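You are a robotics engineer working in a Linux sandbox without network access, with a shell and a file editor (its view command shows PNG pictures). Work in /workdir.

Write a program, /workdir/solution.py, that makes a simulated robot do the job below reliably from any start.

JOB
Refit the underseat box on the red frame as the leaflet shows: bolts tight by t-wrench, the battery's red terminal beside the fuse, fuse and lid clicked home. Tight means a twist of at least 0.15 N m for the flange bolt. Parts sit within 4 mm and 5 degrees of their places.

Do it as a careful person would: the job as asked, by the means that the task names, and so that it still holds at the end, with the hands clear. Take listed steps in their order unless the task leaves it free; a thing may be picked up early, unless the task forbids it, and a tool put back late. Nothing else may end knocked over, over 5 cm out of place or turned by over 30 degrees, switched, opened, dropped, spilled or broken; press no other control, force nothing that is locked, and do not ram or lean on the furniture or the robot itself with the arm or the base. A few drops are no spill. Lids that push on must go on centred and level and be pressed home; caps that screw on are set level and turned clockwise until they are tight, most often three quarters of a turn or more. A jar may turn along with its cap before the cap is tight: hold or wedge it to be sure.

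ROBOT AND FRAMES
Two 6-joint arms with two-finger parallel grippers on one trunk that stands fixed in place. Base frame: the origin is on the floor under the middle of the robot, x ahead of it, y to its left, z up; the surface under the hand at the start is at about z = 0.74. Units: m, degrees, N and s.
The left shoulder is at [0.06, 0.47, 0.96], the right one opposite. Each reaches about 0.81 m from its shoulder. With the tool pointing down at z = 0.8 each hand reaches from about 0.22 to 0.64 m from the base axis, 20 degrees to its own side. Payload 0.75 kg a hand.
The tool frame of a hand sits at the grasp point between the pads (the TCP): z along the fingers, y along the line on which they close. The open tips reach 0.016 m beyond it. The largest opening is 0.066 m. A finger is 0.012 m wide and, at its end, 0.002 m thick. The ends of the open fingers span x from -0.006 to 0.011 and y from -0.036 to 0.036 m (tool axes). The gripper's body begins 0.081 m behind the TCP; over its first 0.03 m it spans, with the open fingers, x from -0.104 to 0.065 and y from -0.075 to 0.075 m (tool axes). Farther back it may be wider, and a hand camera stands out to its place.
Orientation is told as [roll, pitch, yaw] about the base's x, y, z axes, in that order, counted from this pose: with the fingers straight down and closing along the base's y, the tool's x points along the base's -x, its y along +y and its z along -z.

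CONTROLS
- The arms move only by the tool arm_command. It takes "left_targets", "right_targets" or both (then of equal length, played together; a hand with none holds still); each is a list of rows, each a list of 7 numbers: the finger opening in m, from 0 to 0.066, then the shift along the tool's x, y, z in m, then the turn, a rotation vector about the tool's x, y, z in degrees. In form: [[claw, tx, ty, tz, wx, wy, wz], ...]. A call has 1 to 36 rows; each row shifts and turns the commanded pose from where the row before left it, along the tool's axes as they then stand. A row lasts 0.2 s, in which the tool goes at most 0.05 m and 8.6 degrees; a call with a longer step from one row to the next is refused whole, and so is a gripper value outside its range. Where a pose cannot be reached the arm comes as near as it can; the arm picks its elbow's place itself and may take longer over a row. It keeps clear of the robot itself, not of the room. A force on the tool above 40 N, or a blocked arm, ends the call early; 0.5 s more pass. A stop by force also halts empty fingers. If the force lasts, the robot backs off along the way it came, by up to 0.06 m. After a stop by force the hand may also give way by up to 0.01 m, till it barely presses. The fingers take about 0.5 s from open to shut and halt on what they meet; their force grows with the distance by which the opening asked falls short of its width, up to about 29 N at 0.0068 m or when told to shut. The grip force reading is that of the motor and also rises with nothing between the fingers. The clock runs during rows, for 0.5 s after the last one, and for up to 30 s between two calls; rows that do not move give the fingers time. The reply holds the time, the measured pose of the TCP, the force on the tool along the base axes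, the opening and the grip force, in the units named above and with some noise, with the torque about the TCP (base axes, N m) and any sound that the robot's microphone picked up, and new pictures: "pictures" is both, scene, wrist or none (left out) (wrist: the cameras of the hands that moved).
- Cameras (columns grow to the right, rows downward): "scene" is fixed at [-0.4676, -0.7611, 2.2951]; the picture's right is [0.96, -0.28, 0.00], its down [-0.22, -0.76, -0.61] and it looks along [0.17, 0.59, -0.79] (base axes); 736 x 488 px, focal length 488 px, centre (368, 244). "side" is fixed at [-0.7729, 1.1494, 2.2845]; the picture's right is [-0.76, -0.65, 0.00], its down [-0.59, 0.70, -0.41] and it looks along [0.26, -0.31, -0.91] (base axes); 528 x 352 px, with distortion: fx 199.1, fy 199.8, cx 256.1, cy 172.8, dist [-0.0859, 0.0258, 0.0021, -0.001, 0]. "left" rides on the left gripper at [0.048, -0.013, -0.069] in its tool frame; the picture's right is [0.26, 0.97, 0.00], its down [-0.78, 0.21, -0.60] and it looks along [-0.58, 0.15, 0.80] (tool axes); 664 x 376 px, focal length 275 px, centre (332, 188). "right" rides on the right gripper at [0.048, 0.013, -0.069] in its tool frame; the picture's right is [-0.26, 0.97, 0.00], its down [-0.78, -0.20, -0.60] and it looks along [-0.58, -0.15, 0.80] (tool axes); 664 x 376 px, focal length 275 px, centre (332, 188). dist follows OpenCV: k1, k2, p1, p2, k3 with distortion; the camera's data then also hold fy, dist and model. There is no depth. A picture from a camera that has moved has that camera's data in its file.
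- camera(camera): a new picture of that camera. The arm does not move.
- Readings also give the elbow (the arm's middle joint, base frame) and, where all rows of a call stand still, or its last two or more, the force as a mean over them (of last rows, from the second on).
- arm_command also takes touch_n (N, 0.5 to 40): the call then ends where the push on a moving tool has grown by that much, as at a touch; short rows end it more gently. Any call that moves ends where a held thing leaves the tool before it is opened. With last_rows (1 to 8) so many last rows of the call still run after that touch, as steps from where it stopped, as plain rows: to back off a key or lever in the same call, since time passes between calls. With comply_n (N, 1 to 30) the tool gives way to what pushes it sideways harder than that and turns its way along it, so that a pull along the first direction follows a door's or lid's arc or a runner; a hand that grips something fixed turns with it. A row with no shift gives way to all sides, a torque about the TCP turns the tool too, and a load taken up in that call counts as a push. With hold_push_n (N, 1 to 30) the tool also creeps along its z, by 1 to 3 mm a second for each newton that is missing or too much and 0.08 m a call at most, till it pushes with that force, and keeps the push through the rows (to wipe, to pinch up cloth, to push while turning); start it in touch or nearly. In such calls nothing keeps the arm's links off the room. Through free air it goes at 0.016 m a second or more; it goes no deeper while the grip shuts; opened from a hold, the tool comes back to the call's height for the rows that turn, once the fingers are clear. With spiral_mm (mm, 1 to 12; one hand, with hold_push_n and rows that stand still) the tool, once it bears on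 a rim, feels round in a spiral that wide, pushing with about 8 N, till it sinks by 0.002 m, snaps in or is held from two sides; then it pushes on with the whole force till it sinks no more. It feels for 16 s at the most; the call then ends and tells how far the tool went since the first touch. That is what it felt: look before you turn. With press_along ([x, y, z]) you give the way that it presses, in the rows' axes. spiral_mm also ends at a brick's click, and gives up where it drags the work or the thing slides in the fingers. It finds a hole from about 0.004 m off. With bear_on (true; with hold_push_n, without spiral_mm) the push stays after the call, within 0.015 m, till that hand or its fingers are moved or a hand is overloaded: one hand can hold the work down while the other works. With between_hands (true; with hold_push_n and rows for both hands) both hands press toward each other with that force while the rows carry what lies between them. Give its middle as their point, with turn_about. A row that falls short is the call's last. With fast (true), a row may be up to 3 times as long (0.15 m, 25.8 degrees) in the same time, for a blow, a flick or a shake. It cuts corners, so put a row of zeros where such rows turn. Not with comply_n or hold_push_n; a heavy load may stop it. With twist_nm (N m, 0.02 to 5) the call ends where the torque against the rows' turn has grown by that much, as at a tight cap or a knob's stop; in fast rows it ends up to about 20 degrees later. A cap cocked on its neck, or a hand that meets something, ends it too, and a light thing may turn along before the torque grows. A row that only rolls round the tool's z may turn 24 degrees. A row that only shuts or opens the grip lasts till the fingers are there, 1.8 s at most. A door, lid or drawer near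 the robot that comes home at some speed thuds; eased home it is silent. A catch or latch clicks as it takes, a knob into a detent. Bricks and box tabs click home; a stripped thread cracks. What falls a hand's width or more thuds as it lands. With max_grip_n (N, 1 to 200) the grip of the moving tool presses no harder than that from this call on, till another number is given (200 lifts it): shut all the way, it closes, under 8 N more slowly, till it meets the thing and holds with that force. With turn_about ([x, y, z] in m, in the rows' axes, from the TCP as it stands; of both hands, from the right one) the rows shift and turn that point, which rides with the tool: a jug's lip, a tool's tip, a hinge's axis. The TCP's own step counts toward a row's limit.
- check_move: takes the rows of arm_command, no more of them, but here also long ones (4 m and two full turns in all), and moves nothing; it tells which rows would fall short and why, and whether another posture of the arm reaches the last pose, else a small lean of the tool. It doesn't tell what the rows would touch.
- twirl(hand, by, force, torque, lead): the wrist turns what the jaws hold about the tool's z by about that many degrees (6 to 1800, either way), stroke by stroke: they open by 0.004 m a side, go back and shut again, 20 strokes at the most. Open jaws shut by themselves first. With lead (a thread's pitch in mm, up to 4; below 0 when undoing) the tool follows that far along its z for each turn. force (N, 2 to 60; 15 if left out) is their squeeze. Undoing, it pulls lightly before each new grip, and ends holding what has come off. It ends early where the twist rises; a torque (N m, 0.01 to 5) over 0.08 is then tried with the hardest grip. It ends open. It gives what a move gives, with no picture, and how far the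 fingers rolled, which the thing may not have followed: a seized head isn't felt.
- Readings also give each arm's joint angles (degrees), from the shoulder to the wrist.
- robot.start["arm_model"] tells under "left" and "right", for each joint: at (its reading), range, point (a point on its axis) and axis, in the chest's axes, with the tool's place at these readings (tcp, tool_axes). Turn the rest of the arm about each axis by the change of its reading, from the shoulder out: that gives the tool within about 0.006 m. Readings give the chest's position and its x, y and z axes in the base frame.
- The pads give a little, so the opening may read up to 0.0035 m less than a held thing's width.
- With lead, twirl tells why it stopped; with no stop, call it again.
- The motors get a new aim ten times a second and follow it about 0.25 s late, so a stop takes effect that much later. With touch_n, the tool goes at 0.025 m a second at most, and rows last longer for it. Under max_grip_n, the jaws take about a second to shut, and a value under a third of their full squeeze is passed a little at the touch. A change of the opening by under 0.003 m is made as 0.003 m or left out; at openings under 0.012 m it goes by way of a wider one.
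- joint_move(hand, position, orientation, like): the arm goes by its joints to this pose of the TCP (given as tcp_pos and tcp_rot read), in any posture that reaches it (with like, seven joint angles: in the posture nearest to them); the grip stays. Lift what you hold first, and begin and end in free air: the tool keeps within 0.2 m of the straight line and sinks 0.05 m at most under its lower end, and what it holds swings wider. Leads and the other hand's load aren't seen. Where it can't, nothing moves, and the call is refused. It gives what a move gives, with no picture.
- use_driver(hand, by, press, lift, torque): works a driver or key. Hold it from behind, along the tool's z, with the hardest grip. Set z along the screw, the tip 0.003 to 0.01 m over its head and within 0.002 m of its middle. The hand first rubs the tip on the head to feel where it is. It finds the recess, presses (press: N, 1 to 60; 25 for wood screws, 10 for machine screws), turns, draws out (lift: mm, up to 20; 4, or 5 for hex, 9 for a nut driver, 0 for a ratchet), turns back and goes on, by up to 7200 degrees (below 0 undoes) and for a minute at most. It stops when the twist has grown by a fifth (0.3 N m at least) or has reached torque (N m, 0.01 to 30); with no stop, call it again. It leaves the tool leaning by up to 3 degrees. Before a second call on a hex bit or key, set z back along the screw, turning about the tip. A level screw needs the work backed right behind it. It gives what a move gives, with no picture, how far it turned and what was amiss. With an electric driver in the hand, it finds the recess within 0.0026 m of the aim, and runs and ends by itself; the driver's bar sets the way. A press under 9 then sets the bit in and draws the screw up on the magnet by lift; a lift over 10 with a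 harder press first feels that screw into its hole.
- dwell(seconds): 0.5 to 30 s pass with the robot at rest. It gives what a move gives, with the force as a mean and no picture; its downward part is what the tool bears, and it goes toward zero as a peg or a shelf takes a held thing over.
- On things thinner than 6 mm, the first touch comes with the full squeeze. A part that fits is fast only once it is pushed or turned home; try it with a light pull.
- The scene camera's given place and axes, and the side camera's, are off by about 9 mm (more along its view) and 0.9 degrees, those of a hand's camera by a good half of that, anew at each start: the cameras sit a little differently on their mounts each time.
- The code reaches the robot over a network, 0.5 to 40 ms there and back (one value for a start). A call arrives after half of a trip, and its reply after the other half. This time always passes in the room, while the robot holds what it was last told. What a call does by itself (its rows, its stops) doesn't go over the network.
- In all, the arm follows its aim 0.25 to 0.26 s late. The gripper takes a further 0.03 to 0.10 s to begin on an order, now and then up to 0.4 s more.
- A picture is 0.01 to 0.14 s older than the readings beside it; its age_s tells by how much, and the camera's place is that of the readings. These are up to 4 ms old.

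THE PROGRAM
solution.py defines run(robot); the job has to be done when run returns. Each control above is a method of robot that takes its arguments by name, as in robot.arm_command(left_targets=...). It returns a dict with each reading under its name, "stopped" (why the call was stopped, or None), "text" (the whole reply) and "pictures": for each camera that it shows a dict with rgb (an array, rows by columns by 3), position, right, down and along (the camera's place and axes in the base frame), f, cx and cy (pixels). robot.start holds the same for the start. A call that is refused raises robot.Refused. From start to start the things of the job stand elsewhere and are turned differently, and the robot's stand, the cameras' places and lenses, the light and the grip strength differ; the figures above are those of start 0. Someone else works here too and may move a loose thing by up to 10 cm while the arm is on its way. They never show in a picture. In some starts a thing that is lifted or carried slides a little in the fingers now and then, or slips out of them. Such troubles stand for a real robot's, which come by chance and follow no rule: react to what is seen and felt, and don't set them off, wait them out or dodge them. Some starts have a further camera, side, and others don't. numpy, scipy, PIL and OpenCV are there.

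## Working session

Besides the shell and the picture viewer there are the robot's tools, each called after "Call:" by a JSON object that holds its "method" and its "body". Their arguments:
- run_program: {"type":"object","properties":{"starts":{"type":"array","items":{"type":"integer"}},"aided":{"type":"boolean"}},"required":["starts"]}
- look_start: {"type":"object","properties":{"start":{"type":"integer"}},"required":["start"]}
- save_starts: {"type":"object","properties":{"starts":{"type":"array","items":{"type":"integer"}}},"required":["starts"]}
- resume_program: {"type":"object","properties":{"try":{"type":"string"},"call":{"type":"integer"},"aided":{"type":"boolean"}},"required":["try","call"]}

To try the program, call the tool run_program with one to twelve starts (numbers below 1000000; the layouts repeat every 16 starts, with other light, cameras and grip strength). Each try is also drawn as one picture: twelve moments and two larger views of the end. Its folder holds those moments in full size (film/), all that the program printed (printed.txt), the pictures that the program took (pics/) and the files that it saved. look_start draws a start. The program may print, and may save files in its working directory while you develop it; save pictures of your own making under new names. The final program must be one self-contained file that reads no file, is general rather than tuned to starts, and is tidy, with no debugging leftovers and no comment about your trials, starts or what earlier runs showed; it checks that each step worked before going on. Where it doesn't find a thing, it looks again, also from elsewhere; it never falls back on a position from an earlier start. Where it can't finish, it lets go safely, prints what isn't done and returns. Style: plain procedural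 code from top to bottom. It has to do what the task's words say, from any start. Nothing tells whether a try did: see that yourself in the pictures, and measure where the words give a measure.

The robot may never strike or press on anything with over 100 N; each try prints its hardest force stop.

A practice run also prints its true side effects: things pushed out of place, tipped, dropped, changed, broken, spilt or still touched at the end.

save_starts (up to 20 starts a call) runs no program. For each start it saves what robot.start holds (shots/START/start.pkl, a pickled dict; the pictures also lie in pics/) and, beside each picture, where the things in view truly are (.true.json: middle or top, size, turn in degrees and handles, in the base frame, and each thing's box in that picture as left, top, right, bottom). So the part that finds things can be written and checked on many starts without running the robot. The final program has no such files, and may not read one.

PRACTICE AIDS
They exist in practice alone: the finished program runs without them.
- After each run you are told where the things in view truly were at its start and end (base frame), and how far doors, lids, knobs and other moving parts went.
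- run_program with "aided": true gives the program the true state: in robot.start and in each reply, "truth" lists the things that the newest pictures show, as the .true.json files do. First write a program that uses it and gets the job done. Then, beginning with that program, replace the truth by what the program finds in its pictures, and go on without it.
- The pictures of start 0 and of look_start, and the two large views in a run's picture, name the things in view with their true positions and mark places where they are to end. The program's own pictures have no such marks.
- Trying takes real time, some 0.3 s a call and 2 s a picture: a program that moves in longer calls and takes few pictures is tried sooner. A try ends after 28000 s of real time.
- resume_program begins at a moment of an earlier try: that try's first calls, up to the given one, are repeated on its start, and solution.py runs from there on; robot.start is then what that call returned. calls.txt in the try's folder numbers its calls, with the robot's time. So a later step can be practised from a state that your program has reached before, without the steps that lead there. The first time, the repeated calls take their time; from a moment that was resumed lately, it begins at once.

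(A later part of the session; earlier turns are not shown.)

```bash
cd /workdir; cat src/p6*.py src/p7.py src/p7a.py src/p7b.py
```

```text
# ------------------------------------------------ ways to hold and to move them

def tool_on(R, point, pad=PAD):
    """The pose of a tool that is turned by R and has its pads at a point."""
    return pose(R, point - R @ pad)


def facing(direction, closing):
    """The turn of a tool that points along a direction and closes along another."""
    z = unit(direction)
    y = unit(closing - z * (z @ closing))
    return np.c_[np.cross(y, z), y, z]


def grips(point, closing, leans, width, gap, dislike=0.0, direction=-Z, seats=True):
    """Grips on a point of a thing (mm), leaning about the line on which the fingers close. The fingers
    read `width` on it and open by `gap` to take it; `seats` tells if it can be fitted in such a grip."""
    return [dict(tool=tool_on(facing(rot(closing, -lean) @ direction, s * closing), np.array(point) * MM),
                 width=width * MM, gap=gap * MM, dislike=dislike + 0.4 * (min(abs(lean), 60) / 45) ** 2, seats=seats)
            for lean in leans for s in (1, -1)]


def wall_grips(xs, depth):
    """Grips on the long walls of the box, `depth` under their rim."""
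    found = []
    for x, side in product(xs, (1, -1)):
        y, beyond = np.interp([x, x + 1], *RIM[:len(RIM) // 2].T) * -1
        R = rz(bearing([1, beyond - y]) * side) @ rot(X, -4.5 * side)
        point = np.array([x, side * (y - 2), 109.4]) - depth * R[:, 2]
        found += grips(point, R[:, 1] * side, range(-30, 31, 10), 3.5, 30, abs(x - np.mean(xs)) / 40, -R[:, 2])
    return found


LEANS = list(product([0], (0, -8, 8, -15, 15)))
SKEWS = list(product((0, -15, 15, -30, 30), (0, -12, 12)))
KIND = dict(
    frame=dict(model=FRAME, blocks=frame_blocks, centre=(0, 0, 110)),
    rack=dict(model=RACK, blocks=rack_blocks, centre=(0, 0, 10)),
    stand=dict(model=STAND, blocks=stand_blocks, centre=(0, 0, STAND_TOP)),
    wrench=dict(model=WRENCH, hull=WRENCH_HULL, body=WRENCH['points'],
                blocks=wrench_blocks, mass=0.19, centre=(0, 0, 120), rests=[np.eye(3)]),
    box=dict(model=BOX, hull=BOX_HULL, blocks=box_blocks, mass=0.5, centre=(0, 0, 50), rests=[np.eye(3)], rise=0.04,
             doubt=[1, 1, 1, 4, 1, 1], skews=[(0, 0)], grips=wall_grips((-12, 14, 40), 24)),
    battery=dict(model=BATTERY, blocks=battery_blocks, mass=0.45, centre=(0, 0, 42), rests=[np.eye(3)], rise=0.04,
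                 doubt=[2, 1, 2, 2, 3, 2], skews=LEANS,
                 grips=grips((0, 0, 70), X, (-42, -35, -25, -12, 0, 12, 25, 35, 42), 38.5, 60)),
    lid=dict(model=LID, blocks=lid_blocks, mass=0.05, centre=(5, 0, 3), rests=[np.eye(3)], rise=0.04,
             doubt=[2, 1, 2, 2, 3, 2], skews=LEANS,
             grips=grips((21, 0, 11), X, (-42, -35, -25, -12, 0, 12, 25, 35, 42), 9, 26)),
    fuse=dict(model=FUSE, blocks=fuse_blocks, mass=0.01, centre=(0, 0, 17), rests=[ry(87), np.eye(3)], rise=0.035,
              lies=[ry(87), ry(101), ry(73), ry(93) @ rz(18), ry(93) @ rz(-18), ry(88) @ rz(90), ry(0), ry(180)],
              scores=(0.5, 0.6), doubt=[1, 0.5, 1, 1, 4, 3], skews=SKEWS,
              grips=grips((0, 0, 28), Y, (-30, -20, -10, 0, 10, 20, 30), 20.5, 34)
              + grips((0, 0, 27), Y, (-43, 43), 20.5, 34, seats=False)
              + grips((0, 0, 24), Y, (-115, -90, -65, 65, 90, 115), 20.5, 34, seats=False)
              + grips((0, 0, 24), X, (-115, -90, -65, -43, 43, 65, 90, 115), 15, 28, 0.3, seats=False)
              + grips((0, 0, 17), Z, (-25, 0, 25), 33.5, 48, 1.5, X, False)
              + grips((0, 0, 17), Z, (-25, 0, 25), 33.5, 48, 1.5, -X, False)),
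    bolt=dict(model=BOLT, blocks=bolt_blocks, mass=0.01, centre=(0, 0, 3), rests=[ry(106)], rise=0.035,
              lies=[ry(106) @ rz(30), ry(100), ry(65) @ rz(15), ry(52), ry(180)],
              scores=(0.36, 0.45), doubt=[0.8, 0.5, 0.8, 2, 4, 3], skews=SKEWS,
              grips=grips((0, 0, 3.5), Y, (22, 35, 48, 55, 60, 63), 12.6, 24)[1::2]
              + grips((0, 0, 3.5), Y, (35, 50, 63, 80, 93, 106, 120, 137, 150), 12.6, 24, seats=False)
              + grips((0, 0, 3.5), Y, (65, 80, 93, 106, 120, 137, 150), 12.6, 19, 1, seats=False)
              + grips((0, 0, -7), Y, (80, 106, 128, 148), 4.3, 12, 1.5, seats=False)
              + grips((0, 0, -0.5), Z, (-20, 0, 20), 18.5, 28, 2, X, False)))


def kind(name):
    return KIND[name.split()[0]]


def outline(name):
    points = kind(name).get('hull', kind(name)['model'])['points']
    return points[::len(points) // (500 if name == 'box' else 150) + 1]


def resting(model, R, place):
    """The pose of a shape that is turned by R and lies on the surface at `place`."""
    points = model['points'] @ R.T
    return pose(R, place - [*(points[:, :2].min(0) + points[:, :2].max(0)) / 2, min(points[:, 2].min(), 0)])


def load_of(name, tool):
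    """The mass of a thing, and its centre in the frame of a tool that has this pose on it."""
    return kind(name)['mass'], at(inv(tool), np.array(kind(name)['centre']) * MM)


def effort(h, name, poses, grip, gap):
    """How awkward it is to lead a thing through some poses in a grip; infinite where it can't be done."""
    tools = [P @ grip['tool'] for P in poses]
    q = posture(h, tools[0]) if abs(tools[0][2, 1]) < 0.3 and tools[0][2, 2] < -0.4 else None
    rest = None if q is None else trace(h, q, tools[1:])
    if rest is None:
        return np.inf
    qs, skip = np.array([q] + rest), (name, 'other arm', 'load')
    room = least_room(h, qs, gap, skip, 0.002)
    if room < 0.0005:
        return np.inf
    around = least_room(h, qs, gap, skip + ('table',), 0.012)
    wants = ((40 - qs[:, 2].min()) / 15, (25 - np.abs(qs[:, 4]).min()) / 8, (0.006 - room) / 0.002,
             (0.014 - around) / 0.007, (strain(h, q, load_of(name, grip['tool'])) - STALL + 0.7) / 0.8)
    return grip['dislike'] + np.sum(np.maximum(wants, 0) ** 2)


def slide(h, name, P, T):
    """The shift over the table that brings a thing at P, with the tool on it at T, to where it can be lifted."""
    load, points = load_of(name, inv(P) @ T), at(P, outline(name))
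    inward = bearing(SHOULDER[h] - T[:3, 3])
    for (spare, skip), far, turn in product(((0.8, []), (0.45, []), (0.6, BOLTS + ['fuse']), (0.2, [])),
                                            np.arange(0, 0.22, 0.015), (0, -20, 20, -40, 40, -60, 60)):
        by, skip = far * rz(inward + turn) @ X, (name, 'table', 'other arm', *skip)
        q = posture(h, shift(by) @ T)
        if q is not None and (load[0] < HEAVY or strain(h, q, load) < STALL - spare):
            if not far or all(distances(points + t * by, skip).min() > 0.004 for t in np.linspace(0.2, 1, 9)) \
                    and least_room(h, straight(h, q, T), 0.04, skip + ('load',)) > 0.003:
                return by
    return None


def lifts(P, height):
    return [up(z) @ P for z in np.linspace(0.003, height, int(height / 0.04) + 2)]


def rest_places(name, near):
    """Poses in which a thing can be put down on the way: on the table and clear of the rest."""
    spots = NOW['spots'][distances(NOW['spots'], (name, 'table')) > 0.025]
    reach = np.array([np.linalg.norm(spots - SHOULDER[h], axis=1) for h in HANDS])
    room = np.minimum(distances(spots + 0.05 * Z, (name, 'table')), 0.09)
    wishes = [reach.max(0), np.linalg.norm(spots - near, axis=1), *np.abs(reach - 0.55)]
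    places = []
    for R, yaw in product(kind(name)['rests'], range(0, 360, 20)):
        P = resting(kind(name)['model'], rz(yaw) @ R, np.zeros(3))
        points = at(P, outline(name))
        chosen = []
        for wish in wishes:
            order = np.argsort(wish - 3 * room + 0.2 * wishes[0])[:150]
            spot = next((s for s in spots[order] if distances(points + s, (name, 'table')).min() > 0.008), None)
            if spot is not None and all(np.linalg.norm(spot - other) > 0.05 for other in chosen):
                chosen.append(spot)
        places += [shift(spot) @ P for spot in chosen]
    return places


def efforts(h, name, grip, endings, places):
    """The effort of fitting a thing by each of the endings in a grip, and of having it at each place."""
    return np.array([effort(h, name, way, grip, grip['width'] + 0.005) if grip['seats'] else np.inf for way in endings]
                    + [effort(h, name, lifts(P, kind(name)['rise']), grip, grip['gap']) for P in places])


def plan(name, P, endings, chance=0.0):
    """How to take a thing at P so that it gets to its place with the least effort, directly or by way of
    places where it is taken anew. Gives the hand, the grip, the tool's pose, those places and what is
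    left to do from each. With no endings the thing only has to be put aside."""
    keys = [(h, grip) for h in HANDS for grip in kind(name)['grips']]
    places, n = rest_places(name, P[:3, 3]), len(endings)
    table = np.array([efforts(h, name, grip, endings, places) for h, grip in keys])
    left = np.r_[np.zeros(n), np.full(len(places), np.inf if n else 0)]
    for _ in range(3 if n else 0):
        left[n:] = (table[:, n:] + (table + left).min(1, keepdims=True)).min(0) + 3
    if name.startswith('bolt'):
        P = pose(rz(bearing(P[:3, 2])) @ ry(slant(P[:3, 2])), P[:3, 3])
    spins = range(0, 360, 20) if name.startswith('bolt') and P[2, 2] < -0.9 else [0]
    options = []
    for (k, (h, grip)), spin, (yaw, lean) in product(enumerate(keys), spins, kind(name)['skews']):
        skew = abs(yaw) / 8 + abs(lean) / 5
        bound = (table[k] + left)[n if skew else 0:].min(initial=np.inf) + skew + RANDOM.uniform(0, chance)
        S = P @ pose(rz(spin))
        T = S @ grip['tool']
        S = about(at(T, PAD), rz(yaw) @ rot(np.cross(Z, T[:3, 1]), lean)) @ S
        options.append((bound, h, dict(grip, seats=grip['seats'] and not skew), S))
    best = (np.inf,)
    for bound, h, grip, S in sorted(options, key=lambda option: option[0]):
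        if bound + grip['dislike'] < best[0]:
            total = bound + effort(h, name, lifts(S, kind(name)['rise']), grip, grip['gap'])
            if total < best[0] and slide(h, name, P, S @ grip['tool']) is not None:
                best = total, h, grip, S @ grip['tool']
    if np.isinf(best[0]):
        raise Failed('no hand can bring the %s to its place' % name)
    return (*best[1:], places, left)


# ------------------------------------------------- survey and calibration

def survey():
    for h in HANDS[::-1]:
        park(h)
    WORLD['unseen'] = UNSEEN
    views = survey_half('left') + survey_half('right')
    del WORLD['unseen']
    return views


def survey_half(h):
    """Pictures of one half of the bench from high up, in postures that differ as much as they can."""
    chosen = [ARM[h]['q']]
    for y, x in product((0.55, 0.4, 0.25, 0.1, -0.05), (0.28, 0.4, 0.52, 0.64)):
        tries = (solve(h, look_pose(h, np.array([x, y * SIDE[h], NOW['table']]), *how), parked(h), 10)
                 for how in RANDOM.uniform((0.26, 0, -180, -180), (0.5, 42, 180, 180), (400, 4)))
        options = [q for q in tries if q is not None and -80 < q[0] * SIDE[h] < 25 and abs(q[3]) < 110
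                   and abs(q[5]) < 130 and 0.02 < clearance(h, q, 0.066) < 0.07]
        options.sort(key=lambda q: np.linalg.norm((q - chosen) * [1, 2, 1.5, 1, 1, 0.5], axis=1).min())
        chosen += options[-1:]
    views, left = [], chosen[1:]
    while left:
        travel(h, left.pop(np.argmin(np.abs(left - ARM[h]['q']).max(1))), 0.066)
        views.append(snap(h))
    park(h)
    return views


def plan_view(view, image, corner, size, z, pixel):
    """An image of a view as seen from above on the level z: rows run along x, columns along y.
    Gives it, the part of it that the view covers, and the map from it to the picture."""
    camera = view['camera']
    to_picture = LENS @ camera[:3, :3].T @ np.c_[Y * pixel, X * pixel, np.r_[corner, z] - camera[:3, 3]]
    flat, free = (cv2.warpPerspective(layer, to_picture, size[::-1], flags=cv2.INTER_LINEAR | cv2.WARP_INVERSE_MAP)
                  for layer in (image, view['free']))
    rows, columns = np.ogrid[:size[0], :size[1]]
    depth = to_picture[2, 0] * columns + to_picture[2, 1] * rows + to_picture[2, 2]
    return flat, np.uint8((free > 0) & (depth > 0.02) & (depth < 0.65)), to_picture


def features(view):
    """Marks that can be recognised from another side: their rays in the camera's frame, and their looks."""
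    corner = on_plane(view['camera'], [[332, 130]], NOW['table'])[0, :2] - 0.4
    grey = cv2.cvtColor(view['rgb'], cv2.COLOR_RGB2GRAY)
    flat, covered, to_picture = plan_view(view, grey, corner, (800, 800), NOW['table'], MM)
    sift = cv2.SIFT_create(2500, contrastThreshold=0.008, edgeThreshold=8, enable_precise_upscale=True)
    found = sift.detect(cv2.GaussianBlur(flat, (0, 0), 0.6), cv2.erode(covered, np.ones((11, 11))))
    keys = [cv2.KeyPoint(*place, size, 0, 0, octave) for place, size, octave
            in sorted({(k.pt, k.size, k.octave) for k in found}) if 2 < size < 18]
    if len(keys) < 2:
        return np.zeros((0, 3)), np.zeros((0, 128), np.float32)
    keys, looks = sift.compute(flat, keys)
    sights = unit(np.array([(*k.pt, 1) for k in keys]) @ (np.linalg.inv(LENS) @ to_picture).T)
    return sights, np.sqrt(looks / (looks.sum(1, keepdims=True) + 1e-9))


def matches(views):
    """The marks that two views share: for each, the two views' numbers and the two rays."""
    marks = [features(view) for view in views]
    ground = []
    for view, (sights, _) in zip(views, marks):
        d = sights @ view['camera'][:3, :3].T
        ground.append(view['camera'][:3, 3] + d * (NOW['table'] + 0.02 - view['camera'][2, 3]) / d[:, 2:])
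    rows = []
    for i, j in combinations(range(len(views)), 2):
        if min(len(ground[i]), len(ground[j])) > 10 and apart(views[i]['camera'], views[j]['camera']) > 0.03:
            alike = marks[i][1] @ marks[j][1].T
            a = np.flatnonzero(alike.max(1) > 0.9)
            alike = alike[a] * (cdist(ground[i][a], ground[j]) < 0.12)
            b, first = alike.argmax(1), alike.max(1)
            mutual = first >= alike.max(0, initial=0)[b]
            alike[np.arange(len(a)), b] = 0
            good = mutual & (first > 0.9) & (1 - first < 0.55 * (1 - alike.max(1)))
            if good.sum() > 7:
                rows += [(i, j, marks[i][0][k], marks[j][0][n], good.sum()) for k, n in zip(a[good], b[good])]
    return [np.array(column) for column in zip(*rows)]


def meetings(cameras, i, j, sights_i, sights_j):
    """Where the two rays of each match meet, by how many pixels they miss, and the pixels per m of height."""
    a, b = (np.einsum('nij,nj->ni', cameras[k, :3, :3], s) for k, s in ((i, sights_i), (j, sights_j)))
    base, normal = cameras[j, :3, 3] - cameras[i, :3, 3], np.cross(a, b)
    square = np.sum(normal ** 2, 1) + 1e-6
    far_a, far_b = (np.sum(np.cross(base, d) * normal, 1) / square for d in (b, a))
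    points = cameras[i, :3, 3] + (a * far_a[:, None] + base + b * far_b[:, None]) / 2
    spread = np.hypot(*(np.linalg.norm(np.cross(base, d), axis=1) for d in (a, b)))
    return points, FOCAL * np.sum(base * normal, 1) / spread, FOCAL * np.sqrt(square) / 0.5


def calibrate(views):
    """Find how each arm leans, how far its joints are off and how its camera sits, so that all views agree
    with each other and with a level bench. Gives the marks' places."""
    i, j, sights_i, sights_j, shared = matches(views)
    doubt = np.tile([1.5, 1.5, 1, 0.3, 0.3, 0.02] + [1, 1, 1, 2.5, 2.5, 2] + [4, 4, 9, 0.3, 0.3, 0.3], 2)

    def observe(x):
        for h, part in zip(HANDS, x.reshape(2, 3, 6)):
            base = about(SHOULDER[h], rot(part[0, 3:], 1))
            bias = (fk(h, AHEAD) - base @ fk(h, AHEAD + part[1]))[:3, 3] + part[0, :3] * MM
            ARM[h].update(base=base, bias=bias, offsets=part[1], mount=MOUNT[h] @ twist(part[2]))
        cameras = np.array([tool_at(v['hand'], v['q']) @ ARM[v['hand']]['mount'] for v in views])
        points, misses, sharpness = meetings(cameras, i, j, sights_i, sights_j)
        return np.r_[misses, (points[:, 2] - NOW['table']) * sharpness], points

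    x = np.zeros(36)
    for scale in (40, 25, 15, 10, 6, 4, 3, 2, 1.5, 1, 0.9, 0.8, 0.8, 0.8):
        slopes = np.transpose([observe(x + step)[0] for step in np.diag(doubt) * 0.01])
        errors, points = observe(x)
        slopes = (slopes - errors[:, None]) / 0.01
        on_bench = (np.abs(points[:, 2] - NOW['table']) < 0.004) * (scale < 1) * 0.5
        weights = np.r_[np.ones(len(i)), on_bench] / np.tile(1 + shared / 20, 2) / (1 + (errors / scale) ** 2) ** 2
        x -= doubt * np.linalg.solve((slopes.T * weights) @ slopes + np.eye(36), (slopes.T * weights) @ errors + x / doubt)
    errors, points = observe(x)
    for view in views:
        place_view(view)
    good = np.abs(errors[:len(i)]) < 1
    return points[good]


# ----------------------------------------------------------- finding things

def plan_edges(view, corner, size, z, pixel, contrast):
    """The edges in a plan view: their strength, and a vector with twice the angle of their normal."""
    flat, covered, _ = plan_view(view, log_image(view), corner, size, z, pixel)
    yy, xy, xx = products(flat)
    strength = np.sqrt(xx + yy) + 1e-6
    return np.dstack([xx + yy, xx - yy, 2 * xy]) / (strength * (strength + contrast))[..., None], covered


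def edge_map(views, corner, size, z, pixel):
    """The edges that the views agree on at the level z."""
    total, count = np.zeros((*size, 2), np.float32), np.zeros((*size, 1), np.float32)
    for view in views:
        edges, covered = plan_edges(view, corner, size, z, pixel, 0.04)
        covered = cv2.erode(covered, np.ones((3, 3)))[..., None]
        total += edges[..., 1:] * covered
        count += covered
    return total / (count + 1)


def peaks(image, window):
    found = np.argwhere((image == cv2.dilate(image, np.ones((window, window)))) & (image > 0))
    return found[np.argsort(-image[tuple(found.T)])]


def yellowness(colours):
    return np.minimum(colours[..., 0], colours[..., 1]) - colours[..., 2]


def specks(name, views, centre, reach, z):
    """The places on the level z where the views agree on something yellow like the fuse, or with edges all
    round like a bolt, and how marked each of them is."""
    pixel = 1.5 * MM
    corner, size = np.asarray(centre[:2]) - reach, tuple(int(n) for n in 2 * reach * np.ones(2) / pixel)
    layers = []
    for view in views:
        if name == 'fuse':
            flat, covered, _ = plan_view(view, log_image(view), corner, size, z, pixel)
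            marked = 150 * cv2.GaussianBlur(yellowness(flat), (0, 0), 4)
        else:
            edges, covered = plan_edges(view, corner, size, z, pixel, 0.1)
            edges = cv2.GaussianBlur(edges, (0, 0), 1.8)
            marked = 500 * (edges[..., 0] - np.hypot(edges[..., 1], edges[..., 2]))
        layers.append(np.uint8(np.where(cv2.erode(covered, np.ones((9, 9))), np.clip(marked, 0, 254), 255)))
    layers = np.sort(layers, 0)
    count = np.sum(layers < 255, 0)
    median = cv2.blur(np.float32(np.take_along_axis(layers, count[None] // 2, 0)[0] * (count > 2)), (3, 3))
    return [(median[i, j], np.r_[corner + np.array([i, j]) * pixel, z]) for i, j in peaks(median, 9)[:500]]


def candidates(views, model, centre, reach, floor):
    """Where a shape may stand on a floor within `reach` of a place: the edges that it shows from above are
    matched with those of the views."""
    P = resting(model, np.eye(3), np.zeros(3))
    above = dict(camera=pose(DOWN, 0.8 * Z), free=np.ones((HEIGHT, WIDTH)))
    points, normals, weights = seen_edges(above, model, P)
    near = np.abs(points[:, 2:] - points[:, 2]) < 0.0045
    chosen = near[np.argmax(near @ weights)]
    points, normals, weights = points[chosen], normals[chosen] * [-1, 1], weights[chosen]
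    radius = np.linalg.norm(points[:, :2], axis=1).max()
    pixel = np.clip(radius / 40, MM, 2 * MM)
    half = int(radius / pixel) + 3
    corner = np.asarray(centre[:2]) - reach - half * pixel
    size = tuple(int(n) for n in 2 * (reach * np.ones(2) / pixel + half) + 1)
    edges = edge_map(views, corner, size, NOW['table'] + floor + points[:, 2].mean(), pixel)
    best, best_yaw = -1, 0
    for yaw in np.arange(0, 360, np.degrees(2.5 * pixel / radius)):
        template = np.zeros((2 * half + 1, 2 * half + 1, 2), np.float32)
        double = np.radians(2 * (bearing(normals.T) + yaw))
        cells = np.round(points @ rz(yaw).T / pixel).astype(int) + half
        np.add.at(template, (cells[:, 0], cells[:, 1]), np.c_[np.cos(double), np.sin(double)] * weights[:, None])
        match = cv2.matchTemplate(edges, cv2.GaussianBlur(template, (0, 0), 0.8), cv2.TM_CCORR) / weights.sum()
        best, best_yaw = np.maximum(best, match), np.where(match > best, yaw, best_yaw)
    return [pose(rz(best_yaw[i, j]), np.r_[corner + (np.array([i, j]) + half) * pixel, NOW['table'] + floor]) @ P
            for i, j in peaks(best, 13)[:3]]
```

```bash
cd /workdir; cat src/p7c.py src/p8*.py
```

```text
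BOLTS = ['bolt %d' % n for n in (1, 2, 3, 4)]
BENCH = np.array([0.52, 0]), np.array([0.28, 0.66])    # the middle and the half size of what the hands can reach
SURE = 0.27                                            # a large thing that fits with this score is there
COLOURS = np.array([[1, 1, 1], [2, 0, -2], [-1, 2, -1]]).T * [1 / 3, 0.7, 0.7]


def put(name, P):
    """Note where a thing is."""
    PLACE[name] = P
    WORLD[name] = kind(name)['blocks'](P)


def middle(name, P=None):
    return at(PLACE[name] if P is None else P, np.array(kind(name)['centre']) * MM)


def floors(place):
    """The heights of what a small thing at about a place may lie on."""
    heights = place[2] + np.arange(-24, 16, 0.5) * MM
    columns = [np.r_[xy, 0] + heights[:, None] * Z for xy in ring(6, 4) * MM + place[:2]]
    solid = [heights[distances(column, BOLTS + ['fuse', 'astray']) < 0] for column in columns]
    return {inside[-1] for inside in solid if len(inside)}


def levels(name):
    """The heights above the table on which a thing may lie, once it has been carried about."""
    if name == 'box':
        return np.array([0, BOX_RISE, 45, 80, PLATE_TOP]) * MM
    in_box = [4.4, COLLAR_TOP] + ([] if 'lies' in kind(name) else [34, 99.5])
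    return np.array([0] + [BOX_RISE + z for z in in_box if 'box' in FITTED]) * MM


def redness(views, points):
    colours = [cv2.remap(view['rgb'], np.float32(project(view['camera'], points))[None], None, cv2.INTER_LINEAR)
               for view in views]
    return np.mean(np.log(np.array(colours) + 25.0) @ [1, -0.5, -0.5])


def distinctness(view, model, T):
    """How much the colours within a shape's outline differ from all around it, and suit the thing: the fuse
    is yellow, and a bolt is not brown."""
    pixels = np.clip(project(view['camera'], at(T, model['points'])), 0, [WIDTH - 1, HEIGHT - 1])
    corner = np.maximum(pixels.min(0) - 10, 0).astype(int)
    part = tuple(slice(a, int(b) + 10) for a, b in zip(corner, pixels.max(0)))[::-1]
    free, image = view['free'][part], log_image(dict(rgb=view['rgb'][part]))
    mask = np.zeros_like(free)
    for faces in model['solids']:
        own = (model['points'] @ faces[:, :3].T - faces[:, 3]).max(1) < 0.1 * MM
        cv2.fillConvexPoly(mask, cv2.convexHull(np.int32((pixels[own] - corner) * 8 + 0.5)), 1, shift=3)
    away = cv2.distanceTransform(1 - mask, cv2.DIST_L2, 3)
    inside, around = image[cv2.erode(mask, np.ones((3, 3))) * free > 0], image[(away > 2.5) & (away < 8)]
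    if min(len(inside), len(around)) < 10:
        return 0
    gaps = np.percentile(cdist(inside[::len(inside) // 300 + 1] @ COLOURS, around @ COLOURS), 3, axis=1)
    alien = 1.2 - 2 * np.percentile(yellowness(inside), 75) if model is FUSE else np.percentile(inside @ [1, 0, -1], 75)
    return 0.5 * np.mean(gaps / (gaps + 0.08)) - 0.3 * max(0, alien)


def likeness(name, views, T):
    """The pose near T of the fuse or a bolt, and how well its edges and colours bear it out."""
    model = kind(name)['model']
    T, score = refine(views, model, T, [1, 1, 0.7, 3, 3, 6], (1.3, 1, 1, 0, 0, 0))
    return T, score + sum(distinctness(view, model, T) for view in views) / max(len(views), 1)


def ruled_out(name, P):
    """A small thing cannot be inside another, nor where the fingers keep missing it; and a collar of the box
    only looks like a bolt on its head."""
    centre = middle(name, P)
    collar = cdist(at(inv(PLACE['box']), [centre])[:, :2], HOLES * MM).min() < 0.005 and P[2, 2] < -0.9
    misses = sum(np.linalg.norm(centre - other) < 0.008 for other in NOW['missed'])
    return collar or misses > 2 or distances(centre[None], ('table', 'astray', name))[0] < 0.002


def fit_small(name, views, place):
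    """The pose and likeness of a bolt or fuse that lies, in whatever way, close to a place."""
    K, views = kind(name), showing(views, place)[:3]
    grid = np.pad(lattice((-11, 11), (-11, 11), (0, 0), 1.4) / MM, ((0, 0), (0, 3)))
    fits = []
    for R in K['lies']:
        found = []
        for floor, yaw in product(floors(place), range(0, 360 if abs(R[2, 2]) < 0.9 else 180, 18)):
            T = resting(K['model'], rz(yaw) @ R, np.r_[place[:2], floor])
            scores = edge_scores(views, K['model'], T, grid, 1.3)[0]
            found.append((scores.max(), shift(grid[scores.argmax(), :3] * MM) @ T))
        fits += [likeness(name, views, T) for _, T in sorted(found, key=lambda fit: -fit[0])[:3]]
    return max((fit for fit in fits if not ruled_out(name, fit[0])), key=lambda fit: fit[1], default=(shift(place), 0))


def fit_large(name, views, P):
    """The pose of a thing that stands at about P, or there the other way round, and its score."""
    views = showing(views, middle(name, P))[:6]
    spread = [2.5, 2.5, 1, 0.3, 0.3, 1.5] if P[2, 3] < NOW['table'] + 0.01 else [4, 4, 7, 4, 4, 2.5]
    P, score = max((refine(views, kind(name)['model'], P @ pose(rz(turn)), spread) for turn in (0, 180)),
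                   key=lambda fit: fit[1])
    if name == 'battery' and views:
        pad = lattice((-16, 6), (34, 54), (86.7, 86.7), 4)
        if redness(views, at(P, pad)) > redness(views, at(P, pad * [1, -1, 1])):
            P, score = refine(views, BATTERY, P @ pose(rz(180)), spread)
    return P, score


def find_large(name, views, centre, reach, heights):
    """Find a thing in the views, within `reach` of a place and at one of some heights above the table."""
    fits = [fit_large(name, views, P) for floor in heights
            for P in candidates(views, kind(name)['model'], centre, reach, floor)]
    P, score = max(fits, key=lambda fit: fit[1], default=(None, 0))
    print('   found', name, P is not None and desc(P), round(score, 2))  # DBG
    if score > SURE:
        put(name, P)
    return score > SURE


def find_small(names, views, centre, reach, heights):
    """Look closer at each place where the views hint at the fuse or a bolt, until these are all found."""
    hints = [(mark, place) for floor in heights
             for mark, place in specks(names[0], views, centre, reach, NOW['table'] + floor + 0.009)
             if any(abs(place[2] - z - 0.005) < 0.011 for z in floors(place))
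             and distances(place + np.outer([0.008, 0.02], Z), ('table', 'rack', 'astray')).min() > 0.003]
    likely, certain = kind(names[0])['scores']
    close, tried, fits = [], [], []
    for _, place in sorted(hints, key=lambda hint: -hint[0]):
        if sum(score > certain for _, score in fits) == len(names) or len(tried) > 12 + 25 * np.max(reach):
            break
        if any(np.linalg.norm(place - other) < 0.007 for other in tried):
            continue
        tried.append(place)
        if len(showing(close, place, 0.26)) < 2:
            close = close[-20:] + look(place, 0.19, 2, ('astray',), (0, 35))
        P, score = fit_small(names[0], close, place)
        print('   speck', names[0], (place * 1000).round(), desc(P), round(score, 2), NOW['is'](names[0], P))  # DBG
        same = [fit for fit in fits if np.linalg.norm(middle(names[0], fit[0]) - middle(names[0], P)) < 0.011]
        if score > max([likely] + [fit[1] for fit in same]):
            fits = [fit for fit in fits if not any(fit is other for other in same)] + [(P, score)]
    for name, (P, _) in zip(names, sorted(fits, key=lambda fit: -fit[1])):
        put(name, P)
    return len(fits) >= len(names)


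def map_room(marks):
    """From the marks of the survey: the free part of the bench, the leaning leaflet and the room's side."""
    R = rz(wrap(bearing(PLACE['frame'][:3, 0]), 90))
    bench = marks[np.abs(marks[:, 2] - NOW['table']) < 0.002] @ R
    low, high = np.percentile(bench, (0.3, 99.7), axis=0) / MM
    NOW['spots'] = lattice((low[0] + 25, high[0] - 25), (low[1] + 25, high[1] - 25), [NOW['table'] / MM] * 2, 15) @ R.T
    side = min(-620, low[1] - 70, at(PLACE['box'], outline('box'))[:, 1].min() / MM - 70)
    WORLD['room'] = [TRUNK, block(np.eye(4), (-600, 600), (-1200, side), (0, 2000))]
    heights = marks[:, 2] - NOW['table']
    raised = marks[(heights > 0.025) & (heights < 0.13) & (distances(marks, ('table',)) > 0.02)] - Z * NOW['table']
    best = (0,)
    for yaw in np.arange(-40, 40, 0.5):
        T = pose(rz(yaw) @ ry(-LEAFLET_SLOPE), Z * NOW['table'])
        local = raised @ T[:3, :3]
        for depth in local[::len(local) // 100 + 1, 2]:
            flat = local[np.abs(local[:, 2] - depth) < 0.003]
            best = max(best, (len(flat), T, flat), key=lambda b: b[0])
    if best[0] > 7:
        (_, right, front), (_, left, _) = np.percentile(best[2], (2, 98), axis=0) / MM
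        foot = -front / np.tan(np.radians(LEAFLET_SLOPE))
        WORLD['room'].append(block(best[1], (foot, foot + 335), (min(right, left - 450), max(left, right + 450)),
                                   (front - 200, front + 6)))


def explore():
    """Calibrate the arms and find everything."""
    WORLD.clear()
    PLACE.clear()
    WORLD['room'] = UNSEEN
    views = survey()
    marks = calibrate(views)
    for name in ('frame', 'box', 'battery', 'lid', 'rack', 'wrench'):
        if not find_large(name, views, *BENCH, [STAND_FLOOR * MM * (name == 'wrench')]):
            raise Failed('the %s was not found' % name)
    stand = pose(rz(bearing(PLACE['rack'][:3, 0])), np.r_[PLACE['wrench'][:2, 3], NOW['table']])
    put('stand', stand)
    map_room(marks)
    if not all([find_small(names, views, *BENCH, [0]) for names in (['fuse'], BOLTS)]) and NOW['chance'] < 2:
        raise Failed('the fuse or a bolt was not found')


def seek(name):
    """Find a thing that isn't where it was: around that place, else anywhere on the bench or in the box."""
    def find(views, centre, reach):
        if 'lies' in kind(name):
            return find_small([name], views, centre, reach, levels(name))
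        return find_large(name, views, centre, reach, levels(name))

    WORLD.pop(name, None)
    found = False
    if name in PLACE:
        last = middle(name)
        size = np.linalg.norm(outline(name) - np.array(kind(name)['centre']) * MM, axis=1).max() / MM
        below = last - np.outer(np.arange(0, 0.6, 0.005), Z)
        centre = below[np.argmax(distances(below) < 0.01)]
        top = (centre[2] - NOW['table']) / MM + min(2 * size, 120)
        WORLD['astray'] = [block(shift(np.r_[centre[:2], NOW['table']]), *[(-size - 100, size + 100)] * 2, (0, top))]
        found = find(look(centre, 0.3, 6, list(WORLD), (0, 30)), centre, 0.14)
    if not found and 'box' in FITTED:
        views = [view for x in (-110, 0, 100) for view in
                 look(at(PLACE['box'], np.array([x, 0, 5]) * MM), 0.28, 3, ('astray',), (0, 20))]
        found = find(views, middle('box'), 0.2)
    found = found or find(survey(), *BENCH)
    WORLD.pop('astray', None)
    if not found:
        raise Failed('the %s was not found' % name)


def in_place(name, views):
    """Tell if the views show a thing about where it is believed to be, and note where exactly."""
    if 'lies' in kind(name):
        P, score = fit_small(name, views, middle(name))
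    else:
        P, score = refine(showing(views, middle(name)), kind(name)['model'], PLACE[name], [3, 3, 0.5, 0.2, 0.2, 2.5])
    if views: print('   see', name, desc(P), round(score, 2), NOW['is'](name, P))  # DBG
    there = score > kind(name).get('scores', [SURE])[0]
    if there:
        put(name, P)
    return there


def locate(name):
    """Look where a thing is now, and also its large neighbours: someone may have moved them."""
    for attempt in range(3):
        if name in WORLD:
            views = look(middle(name), 0.16 if 'lies' in kind(name) else 0.22, 2, (name,))
            if in_place(name, views):
                break
        seek(name)
    else:
        raise Failed('the %s was not found' % name)
    for other in ('battery', 'lid'):
        if other != name and other not in FITTED and np.linalg.norm((middle(other) - middle(name))[:2]) < 0.27:
            if not (other in WORLD and (in_place(other, showing(views, middle(other), 0.3))
                                        or in_place(other, look(middle(other), 0.25, 2, (other,))))):
                seek(other)


# ------------------------------------------------------ taking and putting

def lowest(h, T, gap, name, most=0.003):
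    """The tool's pose T, raised just enough for the fingers to stay off what is around."""
    poses = [up(z) @ T for z in np.arange(0, most + 1e-6, 0.0005)]
    return max(poses, key=lambda U: min(distances(at(U, hand_points(gap)), (name,)).min(), 0.0005))


def go_above(h, T, height, gap=None):
    """Travel to a place above T, in the posture that also reaches T. A load that cannot be lifted there
    arrives tipped, so that the shoulder only has to sink from there on."""
    q = posture(h, T, 1.5)
    travel(h, solve(h, up(height) @ (T if q is None or may_rise(h, q) else tipped(h, T, 5)), q, 1.5), gap)


def pinch(h, T, gap):
    """Lower the tool to T with the fingers open by `gap`, shut them and give their opening."""
    line(h, up(0.008) @ T, gap, step=0.008)
    learn(h)
    settle(h, up(0.008) @ T, tolerance=0.0007, tries=4)
    line(h, T, step=0.003)
    settle(h, T, tolerance=0.001, tries=2)
    return grip(h, 0)


def carry(h, name, I):
    """Note that a hand holds a thing, whose pose in the tool frame is I."""
    hold(h, name, at(I, outline(name)), *load_of(name, inv(I)))
    ARM[h]['inside'] = I
    WORLD.pop(name, None)


def held(h):
    """The pose of the thing in a hand."""
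    return here(h) @ ARM[h]['inside']


def finger_solids(T, gap):
    return [ConvexHull(at(T, part)).equations * [1, 1, 1, -1] for part in finger_parts(gap)]


def see_held(name, views, I, gap, down):
    """The pose, in the tool frame, of a thing that was at I between the fingers, and its score. It may have
    swung about the pads, or slid `down`."""
    fingers, doubt = finger_solids(np.eye(4), gap), kind(name)['doubt']
    model, spins = (BOLT_CLOSE, range(0, 60, 8)) if name in BOLTS else (kind(name)['model'], [0])
    changes = np.array([[*down * drop, droop * doubt[3], swing, 0] for swing in range(-30, 31, 2)
                        for drop in (0, 2, 4, 6, 9) for droop in (-2, -1, 0, 1, 2)])
    scores = edge_scores(views, model, I, changes, 2, fingers, PAD)[0]
    likely = changes[np.argsort(0.001 * np.abs(changes).sum(1) - scores)]
    starts = [np.zeros(6), likely[0], likely[np.abs(likely - likely[0]).max(1) > 5][0]]
    fits = [refine(views, model, shift(PAD) @ twist(change) @ shift(-PAD) @ I @ pose(rz(spin)), doubt, solids=fingers, pivot=PAD)
            for change, spin in product(starts, spins)]
    fits = [(J @ pose(rz(bearing((inv(J) @ I)[:3, 0]) * (name in BOLTS))), score) for J, score in fits]
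    return max(fits, key=lambda fit: fit[1] - 0.003 * angle(fit[0], I) - 6 * np.linalg.norm(at(fit[0] @ inv(I), PAD) - PAD))


def check_hold(h, watched=False):
    """Make sure that a hand still holds its thing, and see how it sits between the fingers: with its own
    camera, and also with that of the other hand if this is watching."""
    name, how, T = ARM[h]['thing'], ARM[h]['grip'], here(h)
    if abs(opening(h) - how['width']) > 0.0015 + 0.2 * how['width'] or opening(h) < 0.001:
        raise Failed('the %s is not well in the hand' % name)
    if how['seats']:
        views = [dict(snap(h), free=WHOLE)] + [snap(OTHER[h]) for _ in range(watched)]
        views = [dict(view, camera=inv(T) @ view['camera']) for view in views]
        I, score = see_held(name, views, ARM[h]['inside'], opening(h), -T[2, :3])
        print('   hold', name, desc(inv(ARM[h]['inside']) @ I), round(score, 2), opening(h), 'tilt %.0f' % slant((here(h) @ I)[:3, 2]), NOW['is'](name, here(h) @ I))  # DBG
        NOW['extra'].append((NOW['pictures'], len(views), name, h, ARM[h]['inside'], I, T, how))  # DBG
        if score > 0.15:
            carry(h, name, I)


def take(h, name, how, T):
    """Pick a thing up from where it is known to be, with the tool at T."""
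    K, P = kind(name), PLACE[name]
    q = solve(h, up(K['rise']) @ T, posture(h, T), 1.5)
    travel(h, q, next((gap for gap in (0.066, 0.045) if clearance(h, q, gap) > 0.006), how['gap']))
    seen, score = refine([snap(h)], K['model'], P, [1.2, 1.2, 0.3, 0.3, 0.3, K['doubt'][5]], pull=0.005)
    print('   pre', name, h, desc(T), ((seen - P)[:3, 3] * 1000).round(1), round(score, 2), NOW['is'](name, seen))  # DBG
    if score < 0.1:
        raise Failed('the %s is not where it was' % name)
    by, T = slide(h, name, P, T), seen @ inv(P) @ T
    put(name, seen)
    if pinch(h, lowest(h, T, how['gap'], name), how['gap']) < 0.001:
        NOW['missed'].append(middle(name))
        raise Failed('the fingers missed the %s' % name)
    I = shift((inv(here(h)) @ T)[:3, 3] * [1, 0, 1]) @ inv(how['tool'])
    if by.any():
        T = shift(by) @ T
        put(name, shift(by) @ seen)
        line(h, up(0.001) @ T, step=0.003)
        learn(h, 0.5)
        print('   slid', by, desc(inv(T) @ here(h)), strain(h, joints(h), load_of(name, inv(I))))  # DBG
    ARM[h].update(grip=how, taken=goal(h))
    carry(h, name, I)
    NOW['limit'] = np.clip(strain(h, joints(h)) + 0.3, STALL - 0.55, STALL + 0.1)
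    line(h, up(K['rise']) @ T, step=0.008)
    check_hold(h)


def let_go(h, gap, rise):
    """Open the fingers and raise the hand."""
    hold(h)
    follow(h, [joints(h)], gap)
    line(h, up(rise) @ goal(h), step=0.008)


def put_down(h, P):
    """Set the held thing down at P."""
    name, gap = ARM[h]['thing'], ARM[h]['grip']['gap']
    T, rise = lowest(h, P @ inv(ARM[h]['inside']), gap, name), kind(name)['rise']
    print('   put down', name, desc(P))  # DBG
    go_above(h, T, rise)
    line(h, T, step=0.005)
    put(name, P)
    let_go(h, gap, rise)


def ways_on(h, endings, places, left):
    """The effort of each way to go on with the thing in a hand, as it is seen to sit there or else as it was
    meant to: the endings, the places, and last of all putting it back."""
    name, how = ARM[h]['thing'], ARM[h]['grip']
    for tool in (inv(ARM[h]['inside']), how['tool']):
        costs = efforts(h, name, dict(how, tool=tool), endings, places) + left
        if np.isfinite(costs.min(initial=np.inf)):
            break
    return np.r_[costs, 1e3]


def where_taken(h):
    """The pose of the held thing with the hand back where it took it."""
    P = ARM[h]['taken'] @ ARM[h]['inside']
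    heights = [at(T, outline(ARM[h]['thing']))[:, 2].min() for T in (P, PLACE[ARM[h]['thing']])]
    return up(max(0, heights[1] - heights[0])) @ P


def fetch(name, endings):
    """Bring a thing above its place, in a grip in which it can be fitted there; gives the hand and the
    ending that it can take. With no endings, the thing is put aside."""
    for leg in range(6):
        locate(name)
        h, how, T, places, left = plan(name, PLACE[name], endings, NOW['chance'])
        park(OTHER[h])
        take(h, name, how, T)
        k = ways_on(h, endings, places, left).argmin()
        if k < len(endings):
            go_above(h, endings[k][0] @ inv(ARM[h]['inside']), (endings[k][-1] - endings[k][0])[2, 3])
            check_hold(h)
            return h, endings[k]
        put_down(h, (places + [where_taken(h)])[k - len(endings)])
        if not endings:
            return None
    raise Failed('the %s could not be brought into a good grip' % name)


def enter(h, P, mouth, entry, play, lever, check, turns=()):
    """Lower the held thing toward P and by `entry` into an opening whose mouth is `mouth` above P. Where it
    lands on the rim, try again turned or beside that place. Gives the tool's pose that takes it on to P."""
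    ahead = unit((P @ inv(ARM[h]['inside']))[:3, :3] @ (Z - X) * [1, 1, 0] + 1e-9)
    beside = np.cross(Z, ahead)
    around = [(-a, -b, 0) for a, b in [*ring(1.1, 6)[[1, 5, 3, 0, 2, 4]], *ring(2, 7)]]
    for a, b, turn in [(0, 0, 0), (-0.6, 0, 0), *[(-0.3, 0, turn) for turn in turns], *around]:
        I = ARM[h]['inside']
        T = shift((a * ahead + b * beside) * play) @ P @ pose(rz(turn)) @ inv(I)
        line(h, up(mouth + 0.0045) @ T, step=0.008)
        learn(h)
        settle(h, up(mouth + 0.0035) @ T, I[:3, 3], 0.3 * play + 0.0001, lever, 6)
        line(h, up(mouth - entry) @ T, step=0.003)
        print('   enter', round(a, 1), round(b, 1), turn, desc(inv(P) @ held(h)), NOW['spy'](h))  # DBG
        if held(h)[2, 3] < P[2, 3] + mouth - 0.35 * entry:
            return shift((here(h) - T)[:3, 3] * [1, 1, 0]) @ T
        line(h, up(mouth + 0.008) @ T, step=0.004)
        check(h)
    raise Failed('the %s does not go in' % ARM[h]['thing'])
```

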